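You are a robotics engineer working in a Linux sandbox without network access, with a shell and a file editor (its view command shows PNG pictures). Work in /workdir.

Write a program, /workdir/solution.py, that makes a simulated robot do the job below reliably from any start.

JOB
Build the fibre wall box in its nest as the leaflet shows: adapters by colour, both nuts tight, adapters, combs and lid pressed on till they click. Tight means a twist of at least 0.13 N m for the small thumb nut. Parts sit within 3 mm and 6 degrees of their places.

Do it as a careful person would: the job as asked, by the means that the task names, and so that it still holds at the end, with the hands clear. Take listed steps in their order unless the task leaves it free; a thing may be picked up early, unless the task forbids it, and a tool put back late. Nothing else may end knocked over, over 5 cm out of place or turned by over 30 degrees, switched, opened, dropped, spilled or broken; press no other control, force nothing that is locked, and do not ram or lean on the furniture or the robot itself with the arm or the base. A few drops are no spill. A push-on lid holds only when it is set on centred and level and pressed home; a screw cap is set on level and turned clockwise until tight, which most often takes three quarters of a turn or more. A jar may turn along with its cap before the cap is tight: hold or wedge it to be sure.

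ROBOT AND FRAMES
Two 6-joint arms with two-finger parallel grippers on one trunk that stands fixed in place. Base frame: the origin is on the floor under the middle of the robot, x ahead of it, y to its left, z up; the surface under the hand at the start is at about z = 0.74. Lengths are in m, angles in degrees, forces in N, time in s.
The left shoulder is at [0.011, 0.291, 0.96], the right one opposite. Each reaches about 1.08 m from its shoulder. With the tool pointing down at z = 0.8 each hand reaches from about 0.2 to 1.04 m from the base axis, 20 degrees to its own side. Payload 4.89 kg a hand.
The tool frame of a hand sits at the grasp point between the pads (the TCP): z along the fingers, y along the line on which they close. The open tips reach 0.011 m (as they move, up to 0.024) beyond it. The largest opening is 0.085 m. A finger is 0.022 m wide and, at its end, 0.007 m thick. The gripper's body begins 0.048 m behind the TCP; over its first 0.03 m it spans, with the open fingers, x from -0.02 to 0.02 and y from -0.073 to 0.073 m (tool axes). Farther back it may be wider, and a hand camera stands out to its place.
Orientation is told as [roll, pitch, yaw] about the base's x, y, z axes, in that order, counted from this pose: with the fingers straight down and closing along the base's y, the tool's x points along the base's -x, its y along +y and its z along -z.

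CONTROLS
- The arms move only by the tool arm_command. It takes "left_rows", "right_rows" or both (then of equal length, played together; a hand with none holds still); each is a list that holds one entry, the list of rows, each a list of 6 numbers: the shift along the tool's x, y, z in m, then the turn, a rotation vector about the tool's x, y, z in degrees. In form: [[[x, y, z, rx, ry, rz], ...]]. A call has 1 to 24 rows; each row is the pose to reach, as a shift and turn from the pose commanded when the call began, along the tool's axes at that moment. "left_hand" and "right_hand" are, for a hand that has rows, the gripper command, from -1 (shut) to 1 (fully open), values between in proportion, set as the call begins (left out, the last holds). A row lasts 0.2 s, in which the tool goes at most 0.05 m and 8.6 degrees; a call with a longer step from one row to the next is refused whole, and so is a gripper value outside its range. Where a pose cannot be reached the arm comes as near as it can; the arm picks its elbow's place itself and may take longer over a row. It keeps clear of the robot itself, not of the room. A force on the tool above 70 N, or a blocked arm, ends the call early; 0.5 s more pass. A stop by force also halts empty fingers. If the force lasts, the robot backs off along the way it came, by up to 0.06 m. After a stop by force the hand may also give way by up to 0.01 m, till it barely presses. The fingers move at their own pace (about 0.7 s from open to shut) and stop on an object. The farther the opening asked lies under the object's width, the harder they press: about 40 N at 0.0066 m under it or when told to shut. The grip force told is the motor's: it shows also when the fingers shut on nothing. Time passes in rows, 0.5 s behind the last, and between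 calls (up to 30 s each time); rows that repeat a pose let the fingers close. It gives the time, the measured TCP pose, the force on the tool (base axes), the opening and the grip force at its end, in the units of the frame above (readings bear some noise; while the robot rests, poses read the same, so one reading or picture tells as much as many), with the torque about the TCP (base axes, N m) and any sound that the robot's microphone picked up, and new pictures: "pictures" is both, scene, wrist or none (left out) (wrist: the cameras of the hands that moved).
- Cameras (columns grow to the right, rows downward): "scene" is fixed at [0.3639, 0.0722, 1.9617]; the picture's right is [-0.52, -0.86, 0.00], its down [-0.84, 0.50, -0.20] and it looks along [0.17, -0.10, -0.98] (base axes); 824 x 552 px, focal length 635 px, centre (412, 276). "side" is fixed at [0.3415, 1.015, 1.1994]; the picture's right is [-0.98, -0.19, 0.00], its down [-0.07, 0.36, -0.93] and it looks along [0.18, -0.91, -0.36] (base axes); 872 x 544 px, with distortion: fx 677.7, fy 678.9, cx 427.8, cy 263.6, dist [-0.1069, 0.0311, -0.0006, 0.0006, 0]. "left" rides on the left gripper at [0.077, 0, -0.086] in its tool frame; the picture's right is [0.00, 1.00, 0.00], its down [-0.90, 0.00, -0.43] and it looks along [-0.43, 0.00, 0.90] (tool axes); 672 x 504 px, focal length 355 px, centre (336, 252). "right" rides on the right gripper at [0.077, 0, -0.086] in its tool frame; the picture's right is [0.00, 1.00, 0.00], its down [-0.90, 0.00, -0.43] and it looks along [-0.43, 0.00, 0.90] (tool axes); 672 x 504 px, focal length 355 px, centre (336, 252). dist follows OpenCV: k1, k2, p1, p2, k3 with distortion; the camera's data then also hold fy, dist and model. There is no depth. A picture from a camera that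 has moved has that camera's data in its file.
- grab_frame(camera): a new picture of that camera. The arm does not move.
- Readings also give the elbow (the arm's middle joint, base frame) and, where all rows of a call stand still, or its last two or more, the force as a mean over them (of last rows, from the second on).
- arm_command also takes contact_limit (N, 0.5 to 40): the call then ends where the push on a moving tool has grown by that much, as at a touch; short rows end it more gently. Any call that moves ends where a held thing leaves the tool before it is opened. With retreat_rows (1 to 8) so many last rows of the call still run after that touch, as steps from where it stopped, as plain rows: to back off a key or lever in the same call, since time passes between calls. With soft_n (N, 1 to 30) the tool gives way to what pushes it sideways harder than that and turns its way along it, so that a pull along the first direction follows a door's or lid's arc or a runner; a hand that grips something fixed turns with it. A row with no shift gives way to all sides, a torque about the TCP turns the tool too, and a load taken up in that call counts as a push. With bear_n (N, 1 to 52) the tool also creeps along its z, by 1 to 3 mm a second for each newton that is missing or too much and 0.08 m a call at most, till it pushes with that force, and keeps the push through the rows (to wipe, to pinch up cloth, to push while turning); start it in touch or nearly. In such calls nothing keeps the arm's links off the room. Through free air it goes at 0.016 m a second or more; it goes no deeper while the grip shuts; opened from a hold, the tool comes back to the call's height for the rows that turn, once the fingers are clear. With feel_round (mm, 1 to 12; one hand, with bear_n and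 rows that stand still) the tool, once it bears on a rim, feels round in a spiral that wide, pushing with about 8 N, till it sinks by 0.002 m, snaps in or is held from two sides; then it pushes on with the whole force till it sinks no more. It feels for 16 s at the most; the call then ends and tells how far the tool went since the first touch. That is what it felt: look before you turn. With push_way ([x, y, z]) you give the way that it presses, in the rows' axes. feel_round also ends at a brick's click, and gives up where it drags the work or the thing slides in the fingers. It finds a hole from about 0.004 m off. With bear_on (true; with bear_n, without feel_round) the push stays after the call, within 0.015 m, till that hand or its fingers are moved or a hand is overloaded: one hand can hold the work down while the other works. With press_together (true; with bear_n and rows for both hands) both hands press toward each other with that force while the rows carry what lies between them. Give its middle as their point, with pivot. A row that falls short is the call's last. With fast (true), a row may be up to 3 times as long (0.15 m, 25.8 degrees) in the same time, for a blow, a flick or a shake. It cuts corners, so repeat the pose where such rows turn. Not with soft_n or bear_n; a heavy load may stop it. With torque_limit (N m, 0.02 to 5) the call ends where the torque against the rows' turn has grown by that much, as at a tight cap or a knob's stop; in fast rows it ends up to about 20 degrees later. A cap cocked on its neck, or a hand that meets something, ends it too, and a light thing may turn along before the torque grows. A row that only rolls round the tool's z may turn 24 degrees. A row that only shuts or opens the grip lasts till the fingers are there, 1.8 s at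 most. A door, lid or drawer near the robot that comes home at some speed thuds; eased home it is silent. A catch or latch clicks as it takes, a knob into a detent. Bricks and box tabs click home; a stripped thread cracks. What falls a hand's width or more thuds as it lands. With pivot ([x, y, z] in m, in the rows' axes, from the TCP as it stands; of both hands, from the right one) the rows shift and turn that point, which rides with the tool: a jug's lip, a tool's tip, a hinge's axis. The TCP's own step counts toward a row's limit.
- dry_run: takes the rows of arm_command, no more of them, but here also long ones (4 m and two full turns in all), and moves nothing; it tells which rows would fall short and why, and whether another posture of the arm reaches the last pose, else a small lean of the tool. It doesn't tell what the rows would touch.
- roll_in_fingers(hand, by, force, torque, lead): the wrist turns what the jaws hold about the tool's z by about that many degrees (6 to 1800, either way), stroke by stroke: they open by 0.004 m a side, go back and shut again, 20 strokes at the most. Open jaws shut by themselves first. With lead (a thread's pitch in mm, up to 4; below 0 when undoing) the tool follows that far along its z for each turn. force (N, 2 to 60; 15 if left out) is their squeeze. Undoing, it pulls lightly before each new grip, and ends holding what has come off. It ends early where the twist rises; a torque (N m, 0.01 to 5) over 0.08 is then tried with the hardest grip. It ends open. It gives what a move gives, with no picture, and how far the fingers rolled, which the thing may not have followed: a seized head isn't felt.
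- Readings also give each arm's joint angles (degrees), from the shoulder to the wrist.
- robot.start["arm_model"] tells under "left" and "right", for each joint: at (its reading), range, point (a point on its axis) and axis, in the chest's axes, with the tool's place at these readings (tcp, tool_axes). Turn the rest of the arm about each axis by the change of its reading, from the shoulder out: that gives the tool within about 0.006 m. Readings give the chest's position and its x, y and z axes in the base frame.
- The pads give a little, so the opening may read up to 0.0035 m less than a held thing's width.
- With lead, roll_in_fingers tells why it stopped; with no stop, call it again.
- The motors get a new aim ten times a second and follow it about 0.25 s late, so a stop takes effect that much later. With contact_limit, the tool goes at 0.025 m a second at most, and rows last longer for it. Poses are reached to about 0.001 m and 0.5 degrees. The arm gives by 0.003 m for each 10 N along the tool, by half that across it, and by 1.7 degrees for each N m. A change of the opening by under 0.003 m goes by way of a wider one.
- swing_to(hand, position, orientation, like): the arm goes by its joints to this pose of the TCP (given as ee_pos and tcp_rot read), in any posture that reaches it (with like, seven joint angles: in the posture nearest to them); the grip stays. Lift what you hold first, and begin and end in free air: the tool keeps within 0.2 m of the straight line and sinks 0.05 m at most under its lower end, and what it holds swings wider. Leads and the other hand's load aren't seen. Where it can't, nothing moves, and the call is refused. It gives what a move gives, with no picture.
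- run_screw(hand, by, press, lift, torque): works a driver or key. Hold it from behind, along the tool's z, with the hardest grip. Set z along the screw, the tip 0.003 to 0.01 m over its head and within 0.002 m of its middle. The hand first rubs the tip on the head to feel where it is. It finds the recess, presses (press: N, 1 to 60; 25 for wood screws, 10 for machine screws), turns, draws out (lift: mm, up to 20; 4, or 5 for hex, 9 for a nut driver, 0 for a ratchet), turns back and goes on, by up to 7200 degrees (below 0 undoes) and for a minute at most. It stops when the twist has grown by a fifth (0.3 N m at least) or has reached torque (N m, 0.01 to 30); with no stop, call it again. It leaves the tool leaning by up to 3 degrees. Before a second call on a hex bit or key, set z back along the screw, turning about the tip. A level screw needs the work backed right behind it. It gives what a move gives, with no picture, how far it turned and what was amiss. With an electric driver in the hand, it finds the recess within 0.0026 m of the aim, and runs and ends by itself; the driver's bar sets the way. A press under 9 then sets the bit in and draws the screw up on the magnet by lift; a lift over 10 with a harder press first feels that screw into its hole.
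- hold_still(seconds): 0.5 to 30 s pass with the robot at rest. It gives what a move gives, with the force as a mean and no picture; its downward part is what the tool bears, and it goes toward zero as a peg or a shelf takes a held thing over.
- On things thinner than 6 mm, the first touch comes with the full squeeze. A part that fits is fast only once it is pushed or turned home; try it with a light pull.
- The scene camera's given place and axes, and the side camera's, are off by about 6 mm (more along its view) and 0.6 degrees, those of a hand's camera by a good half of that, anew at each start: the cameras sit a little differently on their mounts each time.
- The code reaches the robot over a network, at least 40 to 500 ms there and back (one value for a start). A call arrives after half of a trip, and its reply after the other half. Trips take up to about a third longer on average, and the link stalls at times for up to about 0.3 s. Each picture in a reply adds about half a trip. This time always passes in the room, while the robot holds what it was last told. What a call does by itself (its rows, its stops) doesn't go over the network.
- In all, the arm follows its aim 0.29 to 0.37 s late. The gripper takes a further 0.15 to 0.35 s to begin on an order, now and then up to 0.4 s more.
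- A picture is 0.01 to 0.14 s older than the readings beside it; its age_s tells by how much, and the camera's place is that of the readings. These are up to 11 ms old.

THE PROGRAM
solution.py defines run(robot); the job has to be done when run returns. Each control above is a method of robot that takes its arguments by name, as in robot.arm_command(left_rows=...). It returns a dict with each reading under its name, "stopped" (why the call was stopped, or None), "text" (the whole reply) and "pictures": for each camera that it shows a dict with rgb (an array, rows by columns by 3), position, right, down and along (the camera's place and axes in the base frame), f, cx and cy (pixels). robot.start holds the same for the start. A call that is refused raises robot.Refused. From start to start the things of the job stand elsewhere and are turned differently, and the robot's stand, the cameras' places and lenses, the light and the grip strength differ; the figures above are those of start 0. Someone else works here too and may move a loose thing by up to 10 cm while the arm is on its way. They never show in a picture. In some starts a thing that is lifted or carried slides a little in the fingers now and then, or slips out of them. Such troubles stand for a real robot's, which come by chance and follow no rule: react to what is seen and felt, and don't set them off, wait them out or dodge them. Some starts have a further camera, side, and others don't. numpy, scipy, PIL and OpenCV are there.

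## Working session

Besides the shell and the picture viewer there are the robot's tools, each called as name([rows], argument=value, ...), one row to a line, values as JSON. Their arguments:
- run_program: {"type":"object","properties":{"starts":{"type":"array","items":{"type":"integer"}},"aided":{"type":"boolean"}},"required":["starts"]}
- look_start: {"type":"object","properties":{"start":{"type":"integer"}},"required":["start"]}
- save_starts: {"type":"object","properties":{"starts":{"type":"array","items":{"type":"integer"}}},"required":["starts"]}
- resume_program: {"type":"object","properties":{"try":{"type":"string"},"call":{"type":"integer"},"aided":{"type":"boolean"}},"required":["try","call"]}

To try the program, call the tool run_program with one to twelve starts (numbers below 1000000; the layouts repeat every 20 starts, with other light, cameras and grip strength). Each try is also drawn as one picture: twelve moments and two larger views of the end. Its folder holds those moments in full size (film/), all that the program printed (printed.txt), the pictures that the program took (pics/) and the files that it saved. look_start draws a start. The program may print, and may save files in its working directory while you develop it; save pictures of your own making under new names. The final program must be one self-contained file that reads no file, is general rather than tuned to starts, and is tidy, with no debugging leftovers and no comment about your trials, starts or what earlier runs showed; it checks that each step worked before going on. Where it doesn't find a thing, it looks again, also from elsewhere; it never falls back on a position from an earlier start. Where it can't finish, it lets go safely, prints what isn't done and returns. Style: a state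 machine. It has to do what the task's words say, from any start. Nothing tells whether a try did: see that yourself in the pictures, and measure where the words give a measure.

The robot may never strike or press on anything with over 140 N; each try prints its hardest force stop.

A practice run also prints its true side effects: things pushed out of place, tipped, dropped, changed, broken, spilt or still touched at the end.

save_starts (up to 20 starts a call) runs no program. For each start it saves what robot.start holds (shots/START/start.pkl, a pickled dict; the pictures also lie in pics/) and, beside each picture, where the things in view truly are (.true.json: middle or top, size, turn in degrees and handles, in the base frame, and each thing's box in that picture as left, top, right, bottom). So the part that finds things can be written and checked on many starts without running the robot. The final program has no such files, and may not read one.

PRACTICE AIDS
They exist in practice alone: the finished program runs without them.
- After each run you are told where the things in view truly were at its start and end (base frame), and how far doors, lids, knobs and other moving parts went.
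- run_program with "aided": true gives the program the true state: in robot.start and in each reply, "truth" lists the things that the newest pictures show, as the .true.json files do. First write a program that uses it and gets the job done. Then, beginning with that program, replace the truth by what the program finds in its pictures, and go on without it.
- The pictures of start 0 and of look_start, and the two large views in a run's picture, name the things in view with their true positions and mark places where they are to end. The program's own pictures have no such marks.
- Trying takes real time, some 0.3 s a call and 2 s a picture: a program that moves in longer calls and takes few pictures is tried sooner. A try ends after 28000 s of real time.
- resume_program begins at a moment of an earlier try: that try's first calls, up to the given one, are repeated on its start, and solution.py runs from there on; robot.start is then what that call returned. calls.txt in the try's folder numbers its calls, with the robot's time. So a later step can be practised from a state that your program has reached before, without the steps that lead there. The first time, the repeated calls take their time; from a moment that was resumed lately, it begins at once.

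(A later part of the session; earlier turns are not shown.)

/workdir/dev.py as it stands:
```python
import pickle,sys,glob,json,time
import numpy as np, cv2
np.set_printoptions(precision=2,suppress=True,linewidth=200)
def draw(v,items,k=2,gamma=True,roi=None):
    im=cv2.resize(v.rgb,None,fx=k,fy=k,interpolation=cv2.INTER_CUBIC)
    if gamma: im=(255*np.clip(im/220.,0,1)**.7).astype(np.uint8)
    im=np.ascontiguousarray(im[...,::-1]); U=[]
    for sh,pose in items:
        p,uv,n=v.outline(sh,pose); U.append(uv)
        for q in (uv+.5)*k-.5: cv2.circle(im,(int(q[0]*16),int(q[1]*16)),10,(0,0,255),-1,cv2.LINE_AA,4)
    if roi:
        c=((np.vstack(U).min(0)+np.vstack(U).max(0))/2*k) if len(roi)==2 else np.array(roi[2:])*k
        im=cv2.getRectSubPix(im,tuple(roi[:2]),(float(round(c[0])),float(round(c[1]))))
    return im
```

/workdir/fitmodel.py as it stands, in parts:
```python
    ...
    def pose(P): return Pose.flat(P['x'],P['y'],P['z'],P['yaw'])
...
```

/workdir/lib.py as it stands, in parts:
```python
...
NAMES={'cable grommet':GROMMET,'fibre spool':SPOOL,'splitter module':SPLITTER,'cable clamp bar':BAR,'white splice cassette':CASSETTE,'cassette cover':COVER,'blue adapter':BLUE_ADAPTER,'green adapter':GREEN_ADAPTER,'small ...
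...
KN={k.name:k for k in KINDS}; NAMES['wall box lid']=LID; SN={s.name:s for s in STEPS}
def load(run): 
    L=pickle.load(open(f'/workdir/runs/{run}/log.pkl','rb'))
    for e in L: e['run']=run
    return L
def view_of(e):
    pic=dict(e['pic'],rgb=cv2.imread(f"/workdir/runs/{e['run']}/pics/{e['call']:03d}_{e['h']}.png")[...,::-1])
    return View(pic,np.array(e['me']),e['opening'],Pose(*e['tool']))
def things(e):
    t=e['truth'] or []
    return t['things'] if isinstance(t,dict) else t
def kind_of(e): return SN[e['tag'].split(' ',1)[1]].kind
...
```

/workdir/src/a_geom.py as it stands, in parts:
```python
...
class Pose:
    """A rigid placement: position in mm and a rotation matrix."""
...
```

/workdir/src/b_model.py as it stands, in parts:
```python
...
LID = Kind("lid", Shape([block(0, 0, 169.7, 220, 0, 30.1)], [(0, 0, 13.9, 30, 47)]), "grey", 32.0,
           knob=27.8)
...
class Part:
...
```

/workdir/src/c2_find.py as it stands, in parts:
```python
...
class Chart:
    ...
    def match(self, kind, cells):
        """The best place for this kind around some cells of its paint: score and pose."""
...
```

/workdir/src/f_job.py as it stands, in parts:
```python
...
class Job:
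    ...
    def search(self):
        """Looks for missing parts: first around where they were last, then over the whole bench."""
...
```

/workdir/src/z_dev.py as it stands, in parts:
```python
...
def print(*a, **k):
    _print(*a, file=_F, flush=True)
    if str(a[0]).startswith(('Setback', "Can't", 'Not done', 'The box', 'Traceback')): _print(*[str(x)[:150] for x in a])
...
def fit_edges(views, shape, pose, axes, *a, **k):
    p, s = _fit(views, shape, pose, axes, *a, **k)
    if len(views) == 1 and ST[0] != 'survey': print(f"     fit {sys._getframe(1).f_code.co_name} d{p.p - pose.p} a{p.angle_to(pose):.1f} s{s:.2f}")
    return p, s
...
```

```bash
cd /workdir; cat src/f_job.py src/z_dev.py
```

```text
# ---------------------------------------------------------------- the job

WIDE_OPEN = OPENINGS[-1]
SURVEY_STATIONS = ((780, -18), (690, 0), (470, 0))
SURVEY_LANES = (280, 170, 350)
NUT_FREE, NUT_HELD_LIGHTLY = 23.0, 13.5
NUT_TWISTS = (0.18, 0.16, 0.14)
SIDE_STEPS = ((0, 0), (0.7, 0.5), (-0.7, -0.5), (0.7, -0.7), (-0.7, 0.7), (1.5, 0), (-1.5, 0), (0, 1.5), (0, -1.5))
SETBACKS_PER_STEP = 10


class State(Enum):
    SURVEY = auto()
    APPROACH = auto()
    SEARCH = auto()
    GRASP = auto()
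    CARRY = auto()
    SET_ASIDE = auto()
    INSERT = auto()
    PRESS = auto()
    SCREW = auto()
    RELEASE = auto()
    CHECK = auto()
    RECOVER = auto()
    LEAVE = auto()
    DONE = auto()


class Job:
    """The state machine. Each state is a method of its name that returns the next state."""

    def __init__(self, robot):
        self.robot = robot
        self.arms = [Arm(robot, "left"), Arm(robot, "right")]
        self.scene = self.grasp_plan = self.held = self.seat = None
        self.surveys = self.searches = self.setbacks = 0

    @property
    def arm(self):
        return self.arms[0]

    @property
    def to_do(self):
        return STEPS[len(self.scene.fitted) if self.scene else 0:]

    @property
    def step(self):
        return self.to_do[0]

    def work(self):
        state = State.SURVEY
        while state is not State.DONE:
            try:
                state = getattr(self, state.name.lower())()
            except (Setback, self.robot.Refused) as why:
                print(f"Setback in {state.name}: {why}")
                self.setbacks += 1
                if state is State.LEAVE:
                    break
                state = State.RECOVER if self.setbacks <= SETBACKS_PER_STEP else State.LEAVE
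            except Impasse as why:
                print(f"Can't go on: {why}")
                state = State.DONE if state is State.LEAVE else State.LEAVE
        print("Not done: " + ", ".join(s.name for s in self.to_do) if self.to_do else "The box is built.")

    # ---- moving and looking

    def travel(self, goal, opening=None):
        """Takes the working hand, with what it holds, to the goal over everything in the scene."""
        width = round(self.arm.opening)
        if self.held:
            points, floor = np.vstack([hand_points(width, width), self.held(underside(self.step.kind))]), 14
        else:
            points, floor = hand_points(WIDE_OPEN, width), 50
        rows = plan_route(self.scene, self.arm, goal, points, floor)
        if rows is None:
            raise Setback("no free way for the arm")
        self.arm.follow(rows, opening)

    def take_over(self, arm):
        """Makes this arm the working one and puts the other to rest."""
        if arm is not self.arm:
            self.travel(self.arm.rest, WIDE_OPEN)
            self.arms.reverse()

    def note(self, arm, view):
        self.scene.update(Chart(view, arm.bench_tone, arm.box.p[2]))

    def sweep(self):
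        """Pictures of the whole bench from both hands, each time from other places."""
        lane = SURVEY_LANES[self.surveys % len(SURVEY_LANES)]
        self.surveys += 1
        views = {}
        for arm in self.arms:
            views[arm] = []
            for x, pitch in SURVEY_STATIONS:
                arm.move(tool_pose((x, lane * arm.side, arm.rest.p[2]), 0, (0, pitch)), WIDE_OPEN)
                views[arm].append(arm.look())
            arm.move(arm.rest)
        return views

    def measure_box(self, arm, nest):
        """Calibrates the arm's camera on the box. Returns whether the model fits the pictures."""
        views = []
        for place, yaw, lean in (((-10, 0, 150), 0, (0, 0)), ((-30, 0, 110), 0, (0, -25)),
                                 ((-20, -30, 85), -90, (0, 0)), ((-20, 30, 85), 90, (0, 0)),
                                 ((-20, 0, 110), 90 * arm.side, (-22 * arm.side, 0))):
            arm.move(tool_pose(nest(place), yaw + nest.yaw, lean))
            views.append(arm.look())
        arm.rise(60)
        arm.move(arm.rest)
        arm.mount_error[:] = 0
        arm.box, support = calibrate(views, nest)
        return support > 0.6

    def surroundings(self, part=None):
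        """Shapes and poses of all that may hide a part in a picture."""
        return self.scene.assembly(self.arm.box) + [(p.kind.shape, p.pose) for p in self.scene.loose
                                                    if p is not part]

    def pinpoint(self, part, view):
        """Fits a loose part's pose to a close picture. Returns whether it is really there."""
        kind, others = part.kind, self.surroundings(part)
        turns = (0, -12, 12, -25, 25) if kind.size[0] < 40 and not kind.round else (0,)
        pose, support = max((fit_edges([view], kind.shape, part.pose @ Pose.flat(0, 0, 0, yaw),
                                       kind.free_axes, (9, 6, 4, 3, 2, 1.5), others) for yaw in turns),
                            key=itemgetter(1))
        if support > 0.45:
            part.pose = pose
        return support > 0.45

    def slide_seen(self, view):
        """How far the held part is off its place in the fingers: mm across the view, degrees."""
        kind, place = self.step.kind, view.tool @ self.held
        closing = view.tool.r[:, 1]
        across = np.cross(closing, place(kind.size * (0, 0, 0.5)) - view.camera.p)
        across /= np.linalg.norm(across)
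        axes = np.array([np.r_[across, 0, 0, 0]] + [np.r_[0, 0, 0, closing]] * int(kind.size[0] > 60))
        found, support = fit_edges([view], kind.shape, place, axes, (8, 5, 3, 2, 1.5))
        return (found.p - place.p) @ across, found.angle_to(place), support

    def holds_part(self):
        return abs(self.arm.opening - self.grasp_plan.grip.width + 1) < 3

    def ease(self):
        """Takes the push off what the hand bears on."""
        self.arm.move(self.arm.aim.shifted(dz=self.arm.tool.p[2] - self.arm.aim.p[2]), stride=10)

    def let_go(self):
        self.ease()
        self.arm.grip(self.arm.opening + 9)
        self.held = None
        self.arm.rise(self.step.kind.viewing_height)

    # ---- states

    def survey(self):
        """Finds the nest, calibrates both hand cameras on it and lists the loose parts."""
        if self.surveys == len(SURVEY_LANES):
            raise Impasse("the box in its nest is not to be found")
        views = self.sweep()
        nest = find_nest(sum(views.values(), []))
        if nest is None or not all(self.measure_box(arm, nest) for arm in self.arms):
            return State.SURVEY
        charts = []
        for arm in self.arms:
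            arm.bench_tone = bench_tone(views[arm])
            charts += [Chart(view, arm.bench_tone, arm.box.p[2]) for view in views[arm]]
        self.scene = Scene(self.arm.box, Bench(charts, self.arm.box))
        for chart in charts:
            self.scene.update(chart)
        return State.APPROACH

    def missing(self):
        kinds = [step.kind for step in self.to_do]
        return [kind for kind in kinds if len(self.scene.parts(kind)) < kinds.count(kind)]

    def choose(self, parts):
        plans = [plan_grasp(self.scene, self.arms, self.step, part, Relief(self.scene, 1, part))
                 for part in parts]
        if not any(plans):
            raise Impasse(f"no way to take hold of the {self.step.kind.name}")
        return min(filter(None, plans), key=lambda plan: plan.cost)

    def approach(self):
        """Brings a hand over the next part and measures where it lies now."""
        kind = self.step.kind
        if not self.missing():
            self.searches = 0
        elif self.searches < 4:
            return State.SEARCH
        if not self.scene.parts(kind):
            raise Impasse(f"no {kind.name} is to be found")
        plan = self.choose(self.scene.parts(kind))
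        self.take_over(plan.arm)
        self.travel(plan.tool.shifted(dz=kind.viewing_height), WIDE_OPEN)
        view = self.arm.look()
        self.note(self.arm, view)
        near = [p for p in self.scene.parts(kind) if np.linalg.norm(p.pose.p - plan.part.pose.p) < 12]
        if not near:
            raise Setback(f"the {kind.name} is not where it was")
        if not self.pinpoint(near[0], view):
            self.scene.forget(near[0])
            raise Setback(f"what looked like the {kind.name} does not fit its shape")
        self.grasp_plan = self.choose(near[:1])
        return State.GRASP

    def search(self):
        """Looks for missing parts: first around where they were last, then over the whole bench."""
        self.searches += 1
        spot = self.scene.last_seen.get(self.missing()[0])
        if self.searches == 1 and spot is not None:
            self.take_over(max(self.arms, key=lambda arm: arm.side * spot[1] + 100 * (arm is self.arm)))
            self.travel(tool_pose((min(spot[0] - 20, 780), max(spot[1], self.scene.bench.wall_y + 270),
                                   self.scene.box.p[2] + 190), 0), WIDE_OPEN)
            self.note(self.arm, self.arm.look())
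        else:
            self.travel(self.arm.rest, WIDE_OPEN)
            for arm, views in self.sweep().items():
                for view in views:
                    self.note(arm, view)
        return State.APPROACH

    def grasp(self):
        """Closes on the part and notes how it sits in the fingers."""
        plan, kind = self.grasp_plan, self.step.kind
        self.take_over(plan.arm)
        arm, above = self.arm, plan.tool.shifted(dz=50)
        if arm.aim.angle_to(above) > 10 or np.hypot(*(arm.aim.p - above.p)[:2]) > 12:
            self.travel(above)
        arm.move(above, plan.grip.opening)
        if arm.lower(plan.tool.p[2], 7, pace=4):
            raise Setback(f"the fingers met something on the way down to the {kind.name}")
        view, tool = arm.look(opening=0), arm.tool
        if not self.holds_part():
            raise Setback(f"the fingers closed to {arm.opening:.0f} mm, not on the {kind.name}")
        self.scene.forget(plan.part)
        place = tool @ in_hand(kind, plan.grip)
        length = np.r_[tool.r[:2, 0], 0] / np.linalg.norm(tool.r[:2, 0])
        place.p += length * ((plan.part.pose.p - place.p) @ length)
        place.p[2] = plan.part.pose.p[2]
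        axes = [np.r_[length, 0, 0, 0]]
        if kind.knob:
            place.r, axes = plan.part.pose.r, FLAT_AXES
        fitted, support = fit_edges([view], kind.shape, place, np.array(axes), (4, 3, 2, 1.5),
                                    self.surroundings())
        self.held = tool.inv() @ (fitted if support > 0.5 else place)
        self.reference = self.slide_seen(view)
        return State.CARRY if plan.direct else State.SET_ASIDE

    def carry(self):
        """Takes the part over its seat and makes sure that it has not slid."""
        self.seat = seat_pose(self.scene, self.arm, self.step, self.held)
        if self.seat is None:
            return State.SET_ASIDE
        self.travel(self.seat.shifted(dz=self.step.entry + 10))
        shift, tilt, support = self.slide_seen(self.arm.look())
        if not self.holds_part():
            raise Setback("the part is no longer in the fingers")
        if abs(shift - self.reference[0]) > 1.3 or tilt > 2.5 or support < 0.6 * self.reference[2]:
            raise Setback("the part has slid in the fingers")
        return State.INSERT

    def set_aside(self):
        """Lays the held part on free bench, to take it anew."""
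        place = plan_spare_place(self.scene, self.arms, self.step, self.held)
        if place is None:
            raise Impasse(f"no free place for the {self.step.kind.name}")
        self.travel(place.shifted(dz=25))
        self.arm.lower(place.p[2] - 6, 5, pace=3)
        pose = place @ self.held
        self.let_go()
        self.scene.loose.append(Part(self.step.kind, Pose.flat(*pose.p[:2], self.arm.box.p[2], pose.yaw), np.inf))
        return State.APPROACH

    def insert(self):
        """Lowers the part into its guides, trying a little to each side if it stands on them."""
        arm, step = self.arm, self.step
        arm.clicked = False
        for dx, dy in SIDE_STEPS:
            arm.move(self.seat.shifted(dx, dy, step.entry + 4))
            arm.lower(self.seat.p[2] - 2.5, 10, pace=2)
            if not self.holds_part():
                raise Setback("the part is no longer in the fingers")
            if arm.tool.p[2] - self.seat.p[2] < step.standoff + 1.6:
                return State.SCREW if step.kind is NUT else State.PRESS if step.click_force else State.RELEASE
            arm.move(arm.aim.shifted(dz=self.seat.p[2] + step.entry + 4 - arm.aim.p[2]), stride=10)
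        raise Setback(f"{step.name} does not go into its seat")

    def press(self):
        """Pushes down, a little harder each time, until the part clicks."""
        arm = self.arm
        for _ in range(16):
            if arm.clicked or arm.force[2] > self.step.click_force:
                break
            arm.follow([arm.aim.shifted(dz=-dz) for dz in (1.5, 3, 3, 3)])
        return State.RELEASE

    def screw(self):
        """Runs the nut down in long strokes with a light grip, then tightens it to a set twist."""
        arm = self.arm
        self.ease()
        self.held = None
        stud, height = (arm.box @ self.step.seat).p[:2], arm.tool.p[2]
        for _ in range(10):
            arm.grip(NUT_FREE)
            arm.roll(stud, height, 135)
            arm.grip(NUT_HELD_LIGHTLY)
            height = max(height - 0.75 * THREAD_PITCH, self.seat.p[2])
            if arm.roll(stud, height, -135, torque_limit=0.06):
                break
        for twist in NUT_TWISTS:
            arm.grip(NUT_FREE)
            arm.roll(stud, height, 0)
            if arm.tighten(twist):
                print(f"{self.step.name}: tightened to {twist} N m")
                return State.RELEASE
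        self.let_go()
        raise Impasse(f"{self.step.name} does not come tight")

    def release(self):
        self.let_go()
        return State.CHECK

    def check(self):
        """Looks whether the part sits in its place."""
        arm, step = self.arm, self.step
        seat = arm.box @ step.seat
        found, support = fit_edges([arm.look(WIDE_OPEN)], step.kind.shape, seat, step.kind.free_axes,
                                   (6, 4, 3, 2, 1.5), self.surroundings())
        if support < 0.45 or np.linalg.norm(found.p - seat.p) > 2.5 or found.angle_to(seat) > 5:
            raise Impasse(f"{step.name} does not sit in its place")
        self.scene.fitted.append(step)
        self.setbacks = 0
        return State.APPROACH if self.to_do else State.LEAVE

    def recover(self):
        """Gets the hand free and empty after a setback."""
        arm = self.arm
        if self.scene is None:
            return State.SURVEY
        if self.held and self.holds_part():
            return State.SET_ASIDE
        if self.held:
            self.scene.last_seen[self.step.kind] = arm.tool.p
        self.held = None
        arm.grip(arm.opening + 9)
        arm.rise(30)
        return State.APPROACH

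    def leave(self):
        """Puts down what is held and takes the hands clear."""
        if self.held:
            self.set_aside()
        if self.scene:
            self.travel(self.arm.rest, WIDE_OPEN)
        return State.DONE


def run(robot):
    Job(robot).work()


import pickle, sys, time, traceback
np.set_printoptions(precision=1, suppress=True, linewidth=200)
LOG = []; CALLS = [0]; JOB = [None]; ST = ['']
_F = open('dev.txt', 'w'); _print = print
def print(*a, **k):
    _print(*a, file=_F, flush=True)
    if str(a[0]).startswith(('Setback', "Can't", 'Not done', 'The box', 'Traceback')): _print(*[str(x)[:150] for x in a])
_tighten = Arm.tighten
def tighten(self, twist):
    r = _tighten(self, twist); CALLS[0] += 1
    print(f"   #{CALLS[0]} t{self.reply['t']:.0f} tighten", twist, r, self.reply['stopped'], self.reply.get('fingers rolled'), self.reply.get('heard'), self.tool.p); return r
Arm.tighten = tighten
def _pp(p): return None if p is None else (p.p.copy(), p.r.copy())
_send = Arm.send
def send(self, poses, opening=None, **o):
    z0 = self.aim
    r = _send(self, poses, opening, **o); CALLS[0] += 1
    j = JOB[0]
    ref = j.seat if j and j.seat is not None and ST[0] in ('insert', 'press', 'screw', 'release') else poses[-1]
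    print(f"   #{CALLS[0]} t{self.reply['t']:.0f} {self.name[0]} n{len(poses)} p{self.tool.p} d{self.tool.p - ref.p} a{self.tool.angle_to(ref):.1f} F{self.force} T{self.twist:.2f} w{self.opening:.1f} g{self.reply[self.name + '_grip_force']:.0f}",
          opening if opening is not None else '', self.reply.get('heard') or '', (r or '')[:90])
    if 'pictures' in o:
        pic = dict(self.reply['pictures'][self.name]); pic.pop('rgb')
        LOG.append(dict(call=CALLS[0], tag=ST[0] + ' ' + (j.to_do[0].name if j.to_do else ''), h=self.name, pic=pic, tool=_pp(self.tool), opening=self.opening,
                        me=self.mount_error.copy(), held=_pp(j.held), box=_pp(self.box), truth=self.reply.get('truth'), tone=self.bench_tone,
                        fitted=len(j.scene.fitted) if j.scene else 0, loose=[(p.kind.name, _pp(p.pose)) for p in j.scene.loose] if j.scene else []))
    return r
Arm.send = send
def _wrap(name):
    f = getattr(Job, name)
    def g(self):
        ST[0] = name; t = time.process_time()
        print(f"{name.upper()} {self.to_do[0].name if self.to_do else ''}")
        r = f(self)
        if name == 'survey' and self.scene:
            print('  boxes', [(a.box.p, round(a.box.yaw, 2), a.mount_error) for a in self.arms], 'missing', [k.name for k in self.missing()], len(self.scene.loose))
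        if name == 'approach' and r is State.GRASP:
            g_ = self.grasp_plan; print('  plan', g_.arm.name, g_.part.pose.p, round(g_.part.pose.yaw, 1), round(g_.cost, 1), g_.direct, [round(float(v), 1) for v in vars(g_.grip).values()])
        if name == 'grasp': print('  held', self.held.p, round(self.held.tilt, 1), round(self.held.yaw, 1))
        return r
    setattr(Job, name, g)
for _s in State:
    if _s is not State.DONE: _wrap(_s.name.lower())
_fit = fit_edges
def fit_edges(views, shape, pose, axes, *a, **k):
    p, s = _fit(views, shape, pose, axes, *a, **k)
    if len(views) == 1 and ST[0] != 'survey': print(f"     fit {sys._getframe(1).f_code.co_name} d{p.p - pose.p} a{p.angle_to(pose):.1f} s{s:.2f}")
    return p, s
def run(robot):
    JOB[0] = Job(robot)
    try: JOB[0].work()
    except Exception: print(traceback.format_exc()); _print(traceback.format_exc()[-400:])
    finally: pickle.dump(LOG, open('log.pkl', 'wb')); print('cpu', time.process_time())
```

```bash
cd /workdir; cat an.py show.sh lib.py t9.py; ls runs ex v; nproc; free -g; df -h . | tail -1
```

```text
import sys,re,glob,os
for d in sorted(sum([glob.glob('runs/'+a+'*') for a in sys.argv[1:]],[])):
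    f=d+'/dev.txt' if os.path.exists(d+'/dev.txt') else d+'/printed.txt'
    T=open(f).read().split('\n'); st='';name=''; out=[]; dur={}; t0=0; ins=[]; sl=[]; ch=[]; ref=None; g=0
    for l in T:
        m=re.match(r'([A-Z_]{4,}) (.*)',l)
        if m:
            if st=='INSERT' and last: ins.append(f"{last[0]:.1f}"+(f"x{n}" if n>1 else '')+('!' if last[1] else ''))
            st,name=m.groups(); n=0; last=None
        m=re.search(r'#(\d+) t(\d+) . n(\d+) p\[(.*?)\] d\[(.*?)\].*F\[(.*?)\]',l)
        if m:
            t=int(m[2]); dur[st]=dur.get(st,0)+t-t0; t0=t
            if st=='INSERT' and (int(m[3])>5): 
                z=float(m[5].split()[-1]); last=(z,'stopped' in l); n+= 1 if (z<8 or 'stopped' in l) else 0
            mg=re.search(r' g(\d+)',l); g=max(g,int(mg[1])) if mg and st=='GRASP' else g
        m=re.search(r'fit (\S+) d\[(.*?)\] a(\S+) s(\S+)',l)
        if m:
            v=[float(x) for x in m[2].split()]; r=sum(x*x for x in v)**.5
            if m[1]=='slide_seen' and st=='GRASP': ref=r*(1 if v[2]>0 else -1)
            if m[1]=='slide_seen' and st=='CARRY': sl.append(f"{r*(1 if v[2]>0 else -1)-ref:.1f}")
            if m[1]=='check': ch.append((r,float(m[3]),float(m[4])))
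        if l.startswith(('Setback',"Can't",'Not done','Traceback','SEARCH','SET_ASIDE')) or 'thud' in l or 'crack' in l or (' tighten 0' in l and 'True' not in l): out.append(f"[{t0}s {name}] {l[:130]}" if not l.startswith(('SEARCH','SET_ASIDE')) else l)
    print('==',d,'t',t0,'grip',g,'built' if 'The box is built.' in T else 'FAILED', 'check max %.1f %.1f min s %.2f'%(max(c[0] for c in ch),max(c[1] for c in ch),min(c[2] for c in ch)) if ch else '')
    if os.environ.get('V'): print('  ins',' '.join(ins)); print('  slide',' '.join(sl)); print('  ',dur)
    print('  ',' | '.join(out))
#!/bin/bash
# show.sh run "^START" nth "^END"
awk -v a="$2" -v n=${3:-1} -v e="${4:-^CHECK}" '$0~a{c++} c>=n{print; if(p&&$0~e)exit; p=1}' runs/$1/dev.txt | cut -c1-${W:-130}
import glob,pickle,time,json,sys
for f in ('a_geom','b_model','c_vision','c2_find','d_arm','e_plan'): exec(open(f'/workdir/src/{f}.py').read())
from dev import draw
NAMES={'cable grommet':GROMMET,'fibre spool':SPOOL,'splitter module':SPLITTER,'cable clamp bar':BAR,'white splice cassette':CASSETTE,'cassette cover':COVER,'blue adapter':BLUE_ADAPTER,'green adapter':GREEN_ADAPTER,'small thumb nut':NUT,'splice comb':COMB}
def true_parts(things):
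    if isinstance(things,dict): things=things['things']
    return [Part(NAMES[t['name']],Pose.flat(t['centre'][0]*1000,t['centre'][1]*1000,740,t['yaw']+(90 if t['name']=='splice comb' else 0))) for t in things if t['name'] in NAMES]
def layout(s):
    P=[]
    for f in glob.glob(f'/workdir/shots/{s%20}/pics/*.true.json'):
        for p in true_parts(json.load(open(f))):
            if not any(np.linalg.norm(q.pose.p-p.pose.p)<3 for q in P): P.append(p)
    return P
def mkview(e,me): return View(e['pic'],np.array(me),e['opening'],Pose(*e['tool']))
def survey(d):
    L=pickle.load(open(d+'/log.pkl','rb')); R={e['h']:e for e in L if e['tag']=='result'}
    return [(e['h'],mkview(e,R[e['h']]['me'])) for e in L if e['tag']=='survey'],Pose(*R['right']['box']),L
KN={k.name:k for k in KINDS}; NAMES['wall box lid']=LID; SN={s.name:s for s in STEPS}
def load(run): 
    L=pickle.load(open(f'/workdir/runs/{run}/log.pkl','rb'))
    for e in L: e['run']=run
    return L
def view_of(e):
    pic=dict(e['pic'],rgb=cv2.imread(f"/workdir/runs/{e['run']}/pics/{e['call']:03d}_{e['h']}.png")[...,::-1])
    return View(pic,np.array(e['me']),e['opening'],Pose(*e['tool']))
def things(e):
    t=e['truth'] or []
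    return t['things'] if isinstance(t,dict) else t
def kind_of(e): return SN[e['tag'].split(' ',1)[1]].kind
def montage(ims,n=3,f='v/a.png'):
    while len(ims)%n: ims.append(0*ims[0])
    cv2.imwrite(f,np.vstack([np.hstack(ims[i:i+n]) for i in range(0,len(ims),n)]))
from lib import *
import os
for d in sorted(glob.glob('runs/'+sys.argv[1]+'*')):
    run=os.path.basename(d); L=load(run); out=[]
    for a,e in zip(L,L[1:]):
        if not e['tag'].startswith('carry'): continue
        k=kind_of(e); T=Pose(*e['tool']); P=T@Pose(*e['held']); c=P(k.size*(0,0,.5))
        ts=[t for t in things(e) if NAMES.get(t['name']) is k and np.linalg.norm(np.array(t['centre'])*1000-c)<15]
        if not ts: out.append(f"{e['call']} {k.name[:7]} ?"); continue
        t=ts[0]; dd=T.r.T@(np.array(t['centre'])*1000-c)
        if np.abs(dd).max()>1.25 or t['tilt']>0: out.append(f"{e['call']} {k.name[:7]} {dd.round(1)} t{t['tilt']}")
    print(run,' | '.join(out))
ex:
base.py
e1.py
e2.py
e3.py
e4.py
e5.py
e6.py
r1.py
r2.py
rbase.py

runs:
002_start0
003_start0
004_start13
004_start2
004_start5
004_start8
006_start0
007_start0
008_start21
008_start23
008_start24
008_start26
008_start27
008_start29
008_start32
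008_start34
008_start38
009_start0
009_start21
009_start23
009_start24
010_start21
011_start0
011_start21
012_start21
012_start22
012_start25
012_start26
012_start27
012_start28
012_start29
012_start30
012_start31
012_start32
012_start33
012_start34

v:
a.png
b.png
l27.png
l29.png
l38.png
m0.png
m1.png
m2.png
m3.png
sol_012.py
2
               total        used        free      shared  buff/cache   available
Mem:               3           0           3           0           0           3
Swap:              0           0           0
/dev/vda        252G  3.0G   79G   4% /
```

```bash
cd /workdir; ./show.sh 012_start26 "^APPROACH grommet 2" 1 "^SET_ASIDE" | head -70
```

```text
APPROACH grommet 2
   #66 t156 l n14 p[ 439.4  430.6 1019.4] d[-0.6  0.6 -0.6] a0.2 F[ 0.2  0.5 -0.5] T0.01 w85.3 g0 85.2  
   #67 t160 r n16 p[ 615.4 -411.9  819.9] d[1.1 1.6 1. ] a0.1 F[-0.2 -1.  -0.4] T-0.01 w85.2 g0 85.2  
   #68 t161 r n1 p[ 615.3 -411.9  820. ] d[1.  1.6 1.1] a0.1 F[0.  0.1 0.2] T0.03 w85.2 g0   
     fit <genexpr> d[ 0.7 -0.8  0. ] a0.3 s0.99
     fit <genexpr> d[ 0.7 -0.8  0. ] a12.3 s0.99
     fit <genexpr> d[ 0.7 -0.8  0. ] a11.7 s0.99
     fit <genexpr> d[-0.3  0.8  0. ] a1.8 s0.41
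     fit <genexpr> d[-0.1 -2.   0. ] a8.4 s0.41
  plan right [ 617.7 -415.8  740.4] 115.3 17.6 False [17.2, 180.0, 0.0, 15.0, 0.0, 13.0, 27.0, 0.0]
GRASP grommet 2
   #69 t164 r n3 p[ 617.9 -410.6  819.9] d[1.5 2.5 0.2] a0.3 F[ 0.   0.2 -0.3] T0.00 w27.2 g0 26.950000000000003  
   #70 t168 r n15 p[ 617.  -410.5  770. ] d[0.6 2.6 0.3] a0.3 F[-0.1  0.2  0. ] T0.03 w27.2 g0   
   #71 t169 r n1 p[ 617.  -410.5  769.9] d[0.6 2.6 0.2] a0.3 F[ 0.2 -0.   0.1] T0.00 w13.4 g32 0  
     fit grasp d[ 0.8 -1.7  0. ] a0.0 s0.72
     fit slide_seen d[ 0. -0.  0.] a0.0 s0.69
  held [ 0.7  0.  30.3] 15.0 180.0
SET_ASIDE grommet 2
```

```bash
cd /workdir; V=1 python3 an.py 012 | cut -c1-420
```

```text
== runs/012_start21 t 800 grip 26 built check max 1.4 0.7 min s 0.77
  ins -0.4x2 -0.9x2 0.2 0.1 0.1 0.1 0.1 4.6! 4.9x2! -0.2 3.0 4.0x3 -0.4 0.1 0.1 -0.3 1.3
  slide -0.2 0.0 -0.4 0.1 0.4 0.0 -0.4 0.2 -0.1 0.1 -0.1 -0.2 0.2 0.2 0.0 0.9 -0.0
   {'SURVEY': 81, 'APPROACH': 98, 'GRASP': 137, 'CARRY': 80, 'INSERT': 104, 'RELEASE': 90, 'CHECK': 30, 'SCREW': 163, 'SET_ASIDE': 9, 'PRESS': 4, 'LEAVE': 4}
   SET_ASIDE spool 2
== runs/012_start22 t 1009 grip 30 built check max 1.2 0.9 min s 0.77
  ins -0.6 -0.6x2 0.3 0.1 -0.1 0.2 0.1 4.8! 4.7! -0.3 3.6x2 2.3x4 -0.2 0.3 0.1 -0.2 1.4
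  slide 0.3 -0.4 -0.1 0.1 0.0 0.1 -0.0 -0.2 0.1 -0.5 0.9 -0.2 -0.9 -0.1 -0.1 -0.6 -0.6
   {'SURVEY': 85, 'APPROACH': 154, 'GRASP': 186, 'CARRY': 89, 'INSERT': 115, 'RELEASE': 94, 'CHECK': 25, 'SET_ASIDE': 54, 'SCREW': 163, 'RECOVER': 3, 'SEARCH': 33, 'PRESS': 4, 'LEAVE': 4}
   SET_ASIDE grommet 2 | SET_ASIDE blue adapter 2 | SET_ASIDE splitter | SET_ASIDE cassette | [814s comb 1] Setback in CARRY: stopped in row 14 (left hand): the held thing left the tool; the commanded pose is now the measured one | SEARCH comb 1 | SEARCH comb 1 | SET_ASIDE cassette cover
== runs/012_start25 t 976 grip 32 built check max 1.3 0.6 min s 0.73
  ins -0.5 -0.9 0.1 0.3 0.3 -0.2 -0.1 5.1! 4.8! -0.1 3.1x4 3.4 -0.3 -0.3 -0.0 -0.1 1.4
  slide 0.0 0.2 0.2 0.1 0.0 -0.1 0.4 1.4 0.1 0.3 0.3 -1.0 -0.2 0.2 -0.2 -0.1 -0.3 -1.6 0.0
   {'SURVEY': 82, 'APPROACH': 136, 'GRASP': 184, 'RECOVER': 6, 'CARRY': 94, 'INSERT': 98, 'RELEASE': 90, 'CHECK': 27, 'SET_ASIDE': 84, 'SCREW': 167, 'PRESS': 4, 'LEAVE': 4}
   [107s grommet 1] Setback in GRASP: the fingers closed to 0 mm, not on the grommet | [112s grommet 1] Setback in APPROACH: the grommet is not where it was | SET_ASIDE grommet 2 | [342s thumb nut 1] Setback in CARRY: the part has slid in the fingers | SET_ASIDE thumb nut 1 | SET_ASIDE spool 1 | SET_ASIDE spool 2 | SET_ASIDE cassette cover | [930s lid] Setback in CARRY: the part has slid in the fingers | SET_ASIDE li
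== runs/012_start26 t 932 grip 32 built check max 1.2 1.0 min s 0.74
  ins -1.2 16.7x9! -0.3x3 0.3 -0.0 0.0 0.1 -0.0 4.5! 4.6! 0.0 3.0 2.2 -0.4 0.1 -0.2 -0.2 1.3
  slide -0.5 0.7 -0.1 0.4 0.1 -0.5 -0.1 -0.1 -0.3 0.1 -0.2 -0.1 0.0 -0.4 -0.4 0.3 -0.1 -0.7
   {'SURVEY': 86, 'APPROACH': 120, 'GRASP': 173, 'SET_ASIDE': 40, 'CARRY': 92, 'INSERT': 125, 'RELEASE': 97, 'CHECK': 30, 'SCREW': 160, 'PRESS': 5, 'LEAVE': 4}
   SET_ASIDE grommet 1 | SET_ASIDE grommet 2 | [236s grommet 2] Setback in INSERT: grommet 2 does not go into its seat | SET_ASIDE grommet 2 | SET_ASIDE cassette cover
== runs/012_start27 t 904 grip 30 built check max 0.9 0.8 min s 0.59
  ins -0.5 -0.3 0.2 0.2 0.1 -0.1 -0.0 4.7! 4.5! -0.3 2.3 3.5 0.1 -0.1 -0.1 -0.3 1.2
  slide -0.6 0.1 0.4 -0.1 -0.1 0.4 -0.4 0.3 0.2 -0.4 -0.1 0.1 0.2 0.2 -0.1 -0.4 0.4
   {'SURVEY': 87, 'APPROACH': 121, 'GRASP': 172, 'CARRY': 101, 'INSERT': 81, 'RELEASE': 96, 'CHECK': 30, 'SET_ASIDE': 40, 'SCREW': 168, 'PRESS': 4, 'LEAVE': 4}
   SET_ASIDE green adapter 1 | SET_ASIDE green adapter 2 | SET_ASIDE spool 2 | SET_ASIDE cassette
== runs/012_start28 t 852 grip 27 built check max 1.2 0.8 min s 0.66
  ins -0.7! -0.2 0.1 -0.1 0.2! 0.0 -0.1 4.6! 4.5x2! -0.2 3.2 3.1 -0.0 0.0 -0.4 -0.5 1.6!
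  slide 0.0 0.2 0.1 -0.1 -0.2 0.0 0.1 -0.3 0.1 -0.1 0.0 -0.2 0.0 0.0 0.2 0.2 1.2 0.2
   {'SURVEY': 87, 'APPROACH': 106, 'GRASP': 156, 'CARRY': 90, 'INSERT': 87, 'RELEASE': 97, 'CHECK': 30, 'SCREW': 166, 'SET_ASIDE': 21, 'PRESS': 7, 'LEAVE': 5}
   SET_ASIDE spool 2 | [802s lid] Setback in CARRY: the part has slid in the fingers | SET_ASIDE lid
== runs/012_start29 t 969 grip 38 built check max 1.0 0.7 min s 0.79
  ins -0.4x3 -0.3 0.3 0.1 0.2 0.4 -0.3 4.6! 4.8! 1.4x7! 4.2x3 3.2x2 -0.2 -0.0 -0.1 -0.0 1.3
  slide -0.8 0.0 0.0 0.2 0.0 0.2 -0.1 -0.1 0.1 -0.8 -0.7 -0.9 0.3 -0.2 0.1 -0.5 0.4
   {'SURVEY': 86, 'APPROACH': 133, 'GRASP': 176, 'CARRY': 90, 'INSERT': 139, 'RELEASE': 94, 'CHECK': 27, 'SET_ASIDE': 56, 'SCREW': 154, 'RECOVER': 3, 'SEARCH': 2, 'PRESS': 4, 'LEAVE': 5}
   SET_ASIDE green adapter 2 | SET_ASIDE splitter | SET_ASIDE spool 1 | SET_ASIDE cassette cover | [927s lid] Setback in CARRY: stopped in row 9 (left hand): the held thing left the tool; the commanded pose is now the measured one | SEARCH lid
== runs/012_start30 t 866 grip 33 built check max 1.3 0.9 min s 0.62
  ins -0.5 -0.4 0.1 -0.1 0.1 0.0 -0.2 4.8! 4.8! -0.3x2 3.8 3.8 -0.1 -0.5 0.1 -0.2 1.5
  slide -0.1 -0.1 0.3 0.0 0.1 -0.1 0.0 -0.2 0.0 -0.2 0.0 -0.2 -0.2 0.3 0.0 -0.5 0.4
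   {'SURVEY': 86, 'APPROACH': 127, 'GRASP': 160, 'CARRY': 87, 'INSERT': 84, 'RELEASE': 98, 'CHECK': 26, 'SET_ASIDE': 32, 'SCREW': 155, 'PRESS': 7, 'LEAVE': 4}
   SET_ASIDE blue adapter 2 | SET_ASIDE spool 2 | SET_ASIDE cassette cover
== runs/012_start31 t 858 grip 26 built check max 1.2 0.6 min s 0.77
  ins -0.4 0.4 -0.0 0.0 0.2 0.0 0.1 4.6! 4.5! -0.4 3.8 2.5x2 -0.4 -0.4 0.1 -0.1 1.5
  slide -0.1 -0.3 0.4 0.4 0.0 0.4 -1.3 -0.1 1.2 0.5 0.2 -0.2 -0.2 0.2 -0.4 -0.6 -0.2 0.3
   {'SURVEY': 85, 'APPROACH': 109, 'GRASP': 150, 'CARRY': 92, 'INSERT': 85, 'RELEASE': 95, 'CHECK': 27, 'SEARCH': 29, 'SET_ASIDE': 21, 'SCREW': 156, 'PRESS': 5, 'LEAVE': 4}
   SEARCH blue adapter 1 | [315s clamp bar] Setback in CARRY: the part has slid in the fingers | SET_ASIDE clamp bar | SET_ASIDE cassette cover
== runs/012_start32 t 948 grip 37 built check max 1.1 0.8 min s 0.48
  ins -0.7 -0.4 -0.0 0.2 -0.1 -0.1 -0.1 4.9! 4.6! -0.2 2.8 2.6 -0.5 -0.1 -0.0 0.0 1.3
  slide 0.0 -0.2 0.0 0.1 0.2 -0.1 0.1 0.4 0.1 -0.1 0.1 0.2 0.0 0.0 0.1 -0.4 -0.1 -0.4 0.0
   {'SURVEY': 92, 'APPROACH': 134, 'GRASP': 181, 'CARRY': 104, 'SET_ASIDE': 50, 'INSERT': 83, 'RELEASE': 100, 'CHECK': 30, 'SCREW': 165, 'PRESS': 5, 'LEAVE': 4}
   [120s grommet 1] Setback in CARRY: the part has slid in the fingers | SET_ASIDE grommet 1 | [144s grommet 1] Setback in CARRY: the part has slid in the fingers | SET_ASIDE grommet 1 | SET_ASIDE green adapter 2 | SET_ASIDE clamp bar | SET_ASIDE spool 2
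== runs/012_start33 t 932 grip 22 built check max 1.2 0.8 min s 0.79
  ins -0.5 -0.6 -0.2 -0.0 0.1 -0.0 -0.2 4.9! 4.3! -0.1 2.9 3.3x3 -0.2 -0.4 -0.3 0.0 1.5
  slide 0.0 0.5 0.3 0.4 -0.4 0.7 -0.3 -0.1 -0.1 0.0 -0.1 -0.3 0.0 -0.6 -0.2 -0.1 0.5 -0.7
   {'SURVEY': 88, 'APPROACH': 129, 'GRASP': 169, 'CARRY': 92, 'INSERT': 100, 'RELEASE': 100, 'CHECK': 29, 'SET_ASIDE': 43, 'SCREW': 173, 'PRESS': 5, 'LEAVE': 4}
   [291s clamp bar] Setback in CARRY: the part has slid in the fingers | SET_ASIDE clamp bar | SET_ASIDE splitter | SET_ASIDE spool 2 | SET_ASIDE cassette cover
== runs/012_start34 t 895 grip 31 built check max 1.3 0.3 min s 0.78
  ins -0.6 -0.5 -0.2 0.2 0.2 0.1 0.0 4.6! 4.6! -0.1 3.8 4.0 -0.2 -0.3 -0.3 -0.5 1.5
  slide 0.3 -0.1 0.5 0.1 0.0 -0.2 0.2 -0.1 0.1 0.4 -0.1 0.0 0.1 0.3 -0.1 0.4 -2.5 -0.1
   {'SURVEY': 85, 'APPROACH': 118, 'GRASP': 177, 'CARRY': 91, 'INSERT': 80, 'RELEASE': 91, 'CHECK': 27, 'SET_ASIDE': 53, 'SCREW': 164, 'PRESS': 5, 'LEAVE': 4}
   SET_ASIDE grommet 2 | SET_ASIDE cassette | SET_ASIDE comb 2 | SET_ASIDE cassette cover | [849s lid] Setback in CARRY: the part has slid in the fingers | SET_ASIDE lid
```

```bash
cd /workdir; cat > t10.py <<'E'
import re,glob,sys,numpy as np
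np.set_printoptions(precision=2,suppress=True)
settle=[];jit=[];long_=[];ang=[]
for f in glob.glob('runs/'+sys.argv[1]+'*/dev.txt'):
    st='';prev=None
    for l in open(f):
        m=re.match(r'([A-Z_]{4,}) (.*)',l)
        if m: st=m[1]
        m=re.search(r'#(\d+) t(\d+) (.) n(\d+) p\[(.*?)\] d\[(.*?)\] a(\S+) F\[(.*?)\]',l)
        if not m: continue
        c=dict(h=m[3],n=int(m[4]),p=np.array(m[5].split(),float),d=np.array(m[6].split(),float),a=float(m[7]),F=np.array(m[8].split(),float),st=st,stop='stopped' in l)
        if prev and prev['h']==c['h'] and prev['st']==st and not c['stop']:
            if st in('APPROACH','CARRY') and c['n']==1 and prev['n']>3: settle.append(c['p']-prev['p']); long_.append(c['d']); ang.append(c['a'])
            if st=='GRASP' and c['n']>10 and prev['n']<8: jit.append(c['d']-prev['d'])
        prev=c
for n,a in (('settle',settle),('jit',jit),('long',long_)):
    a=np.array(a); print(n,len(a),a.mean(0),a.std(0),np.percentile(abs(a),[50,90,99,100],axis=0).T)
print(np.percentile(ang,[50,90,99,100]))
E
python3 t10.py 012; cat runs/012_start26/calls.txt | sed -n 60,75p | cut -c1-200
```

```text
settle 450 [0.04 0.01 0.01] [0.15 0.34 0.46] [[0.1  0.2  0.55 0.9 ]
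 [0.1  0.4  0.7  5.3 ]
 [0.1  0.3  0.75 8.9 ]]
jit 252 [ 0.01  0.03 -0.05] [0.75 0.76 0.76] [[0.4  1.29 1.95 2.2 ]
 [0.5  1.3  1.9  2.5 ]
 [0.5  1.29 1.95 2.2 ]]
long 450 [-0.   -0.    0.03] [0.96 1.01 1.  ] [[0.55 1.6  2.85 3.5 ]
 [0.6  1.7  2.7  3.6 ]
 [0.6  1.61 2.9  3.6 ]]
[0.2 0.4 0.5 0.7]
60 142.8 s arm_command
61 146.2 s arm_command
62 147.2 s arm_command
63 148.5 s arm_command
64 149.9 s arm_command
65 151.9 s arm_command
66 155.9 s arm_command
67 160.0 s arm_command
68 161.0 s arm_command
69 163.9 s arm_command
70 167.7 s arm_command
71 169.1 s arm_command
72 172.5 s arm_command
73 175.5 s arm_command
74 176.5 s arm_command
75 177.9 s arm_command
```

```bash
cd /workdir; cat > t11.py <<'E'
from lib import *
import os
np.set_printoptions(precision=1,suppress=True,linewidth=200)
R={}
for d in sorted(glob.glob('runs/'+sys.argv[1]+'*')):
    run=os.path.basename(d); L=load(run)
    for a,e in zip(L,L[1:]):
        if not (a['tag'].startswith('grasp') and e['tag'].startswith('carry')): continue
        k=kind_of(a); T=Pose(*a['tool']); P=T@Pose(*e['held']); v=view_of(a)
        length=np.r_[T.r[:2,0],0]
        loose=[Part(KN[n],Pose(*p)) for n,p in a['loose']]
        part=min((p for p in loose if p.kind is k),key=lambda p:np.linalg.norm(p.pose.p-P.p))
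        prior=Pose(P.p+length*((part.pose.p-P.p)@length),P.r)
        ts=[t for t in things(a) if NAMES.get(t['name']) is k and np.linalg.norm(np.array(t['centre'][:2])*1000-P.p[:2])<15]
        if not ts or k is LID: continue
        c=np.array(ts[0]['centre'])*1000
        others=[(p.kind.shape,p.pose) for p in loose if p is not part]
        fits=[fit_edges([v],k.shape,Pose(prior.p+length*s,prior.r),np.array([np.r_[length,0,0,0]]),(3,2,1.5),others) for s in (0,-1.5,1.5,-3,3)]
        best=max(fits,key=lambda f:f[1])
        err=[(x.p-c)@length for x in (prior,P,best[0])]
        R.setdefault(k.name,[]).append(err)
        if max(abs(err[1]),abs(err[2]))>0.9: print(run,a['call'],k.name,np.array(err),[(round((f[0].p-c)@length,1),round(f[1],2)) for f in fits])
for k,v in R.items(): v=np.array(v); print(k,len(v),v.mean(0).round(2).tolist(),v.std(0).round(2).tolist())
E
python3 t11.py 012
```

```text
[ WARN:0@0.581] global loadsave.cpp:275 findDecoder imread_('/workdir/runs/012_start21/pics/046_left.png'): can't open/read file: check file path/integrity
Traceback (most recent call last):
  File "/workdir/t11.py", line 9, in <module>
    k=kind_of(a); T=Pose(*a['tool']); P=T@Pose(*e['held']); v=view_of(a)
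                                                              ~~~~~~~^^^
  File "/workdir/lib.py", line 24, in view_of
    pic=dict(e['pic'],rgb=cv2.imread(f"/workdir/runs/{e['run']}/pics/{e['call']:03d}_{e['h']}.png")[...,::-1])
                          ~~~~~~~~~~~~~~~~~~~~~~~~~~~~~~~~~~~~~~~~~~~~~~~~~~~~~~~~~~~~~~~~~~~~~~~~~^^^^^^^^^^
TypeError: 'NoneType' object is not subscriptable
```

```bash
cd /workdir; ls runs/012_start21; ls runs/012_start21/pics | wc -l; ls runs/012_start21/pics | head -70 | tr '\n' ' '; echo; python3 -c "
from lib import *
print([e['call'] for e in load('012_start21')])"; ls runs/009_start21/pics | wc -l
```

```text
calls.txt
dev.txt
film
film.png
log.pkl
pics
printed.txt
solution.py
180
000_left.json 000_left.png 000_right.json 000_right.png 000_scene.json 000_scene.png 000_side.json 000_side.png 002_left.json 002_left.png 005_left.json 005_left.png 007_left.json 007_left.png 011_right.json 011_right.png 013_right.json 013_right.png 016_right.json 016_right.png 020_left.json 020_left.png 022_left.json 022_left.png 025_left.json 025_left.png 029_left.json 029_left.png 031_left.json 031_left.png 037_right.json 037_right.png 039_right.json 039_right.png 042_right.json 042_right.png 046_right.json 046_right.png 050_right.json 050_right.png 056_left.json 056_left.png 060_left.json 060_left.png 063_left.json 063_left.png 074_left.json 074_left.png 076_left.json 076_left.png 080_left.json 080_left.png 083_left.json 083_left.png 093_left.json 093_left.png 096_left.json 096_left.png 099_left.json 099_left.png 102_left.json 102_left.png 109_left.json 109_left.png 113_right.json 113_right.png 116_right.json 116_right.png 119_right.json 119_right.png 
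[2, 4, 6, 9, 11, 13, 16, 18, 20, 23, 25, 29, 31, 33, 36, 39, 43, 46, 48, 57, 59, 62, 64, 73, 75, 78, 80, 86, 89, 92, 94, 100, 102, 105, 107, 113, 115, 118, 120, 126, 129, 132, 135, 141, 143, 146, 148, 194, 196, 199, 201, 250, 253, 256, 258, 264, 266, 269, 271, 278, 280, 283, 290, 293, 295, 308, 310, 313, 315, 321, 323, 326, 328, 334, 336, 339, 341, 347, 350, 353, 355, 361, 363, 366, 368, 377]
154
```

```bash
cd /workdir; head -12 runs/012_start21/calls.txt; head -12 runs/012_start21/dev.txt | cut -c1-100; tail -2 runs/012_start21/calls.txt; grep '#' runs/012_start21/dev.txt | tail -1; for s in 22 26 32; do ls runs/012_start$s/pics | grep png | head -12 | tr '\n' ' '; echo; done; cat runs/012_start21/pics/005_left.json | head -c 600
```

```text
1 2.4 s arm_command
2 3.2 s arm_command
3 5.0 s arm_command
4 5.9 s arm_command
5 8.1 s arm_command
6 9.0 s arm_command
7 10.9 s arm_command
8 13.2 s arm_command
9 14.1 s arm_command
10 15.8 s arm_command
11 16.7 s arm_command
12 18.9 s arm_command
SURVEY grommet 1
   #1 t2 l n8 p[ 779.1  277.8 1019.9] d[-0.9 -2.2 -0.1] a0.2 F[-0.2 -0.5 -1.1] T0.02 w85.2 g0 85.2  
   #2 t3 l n1 p[ 779.2  277.8 1019.8] d[-0.8 -2.2 -0.2] a0.2 F[ 0.   0.2 -0.1] T0.02 w85.2 g0   
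   #3 t5 l n5 p[ 689.6  281.3 1020. ] d[-0.4  1.3  0. ] a0.2 F[-0.5  0.1  1.1] T-0.02 w85.2 g0 85.2 
   #4 t6 l n1 p[ 689.8  281.3 1019.7] d[-0.2  1.3 -0.3] a0.2 F[ 0.1 -0.2 -0. ] T0.00 w85.2 g0   
   #5 t8 l n7 p[ 474.7  281.8 1018.8] d[ 4.7  1.8 -1.2] a0.3 F[-0.4  0.2  0.5] T-0.01 w85.2 g0 85.2 
   #6 t9 l n1 p[ 474.6  281.8 1018.9] d[ 4.6  1.8 -1.1] a0.2 F[0.4 0.2 0. ] T-0.01 w85.2 g0   
   #7 t11 l n6 p[ 436.4  427.7 1020.1] d[-3.6 -2.3  0.1] a0.2 F[0.3 0.4 0.3] T-0.04 w85.2 g0   
   #8 t13 r n8 p[ 779.8 -279.2 1020. ] d[-0.2  0.8  0. ] a0.3 F[-0.9 -0.2  0.5] T0.00 w85.1 g0 85.2 
   #9 t14 r n1 p[ 780.  -279.5 1019.7] d[ 0.   0.5 -0.3] a0.3 F[-0.2 -0.2  0.4] T0.01 w85.1 g0   
   #10 t16 r n5 p[ 689.1 -279.9 1019.4] d[-0.9  0.1 -0.6] a0.1 F[-0.2  0.   0. ] T0.01 w85.1 g0 85.2
   #11 t17 r n1 p[ 689.1 -280.1 1019.5] d[-0.9 -0.1 -0.5] a0.1 F[ 0.1 -0.1 -0.2] T0.01 w85.1 g0   
377 796.1 s arm_command
378 800.2 s arm_command
   #378 t800 l n16 p[ 437.2  429.4 1019.8] d[-2.8 -0.6 -0.2] a0.3 F[ 0.3 -0.4 -0.6] T-0.02 w85.3 g0 85.2  
000_left.png 000_right.png 000_scene.png 000_side.png 002_left.png 005_left.png 007_left.png 011_right.png 013_right.png 016_right.png 020_left.png 022_left.png 
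000_left.png 000_right.png 000_scene.png 000_side.png 002_left.png 005_left.png 007_left.png 011_right.png 014_right.png 016_right.png 020_left.png 023_left.png 
000_left.png 000_right.png 000_scene.png 000_side.png 002_left.png 005_left.png 007_left.png 011_right.png 014_right.png 016_right.png 020_left.png 023_left.png 
{"position": [0.6128, 0.2818, 1.1058], "right": [-0.0004, 1.0, -0.0031], "down": [0.9023, 0.0017, 0.4312], "along": [0.4312, -0.0027, -0.9023], "f": 355.3, "cx": 336.0, "cy": 252.0, "age_s": 0.024}
```

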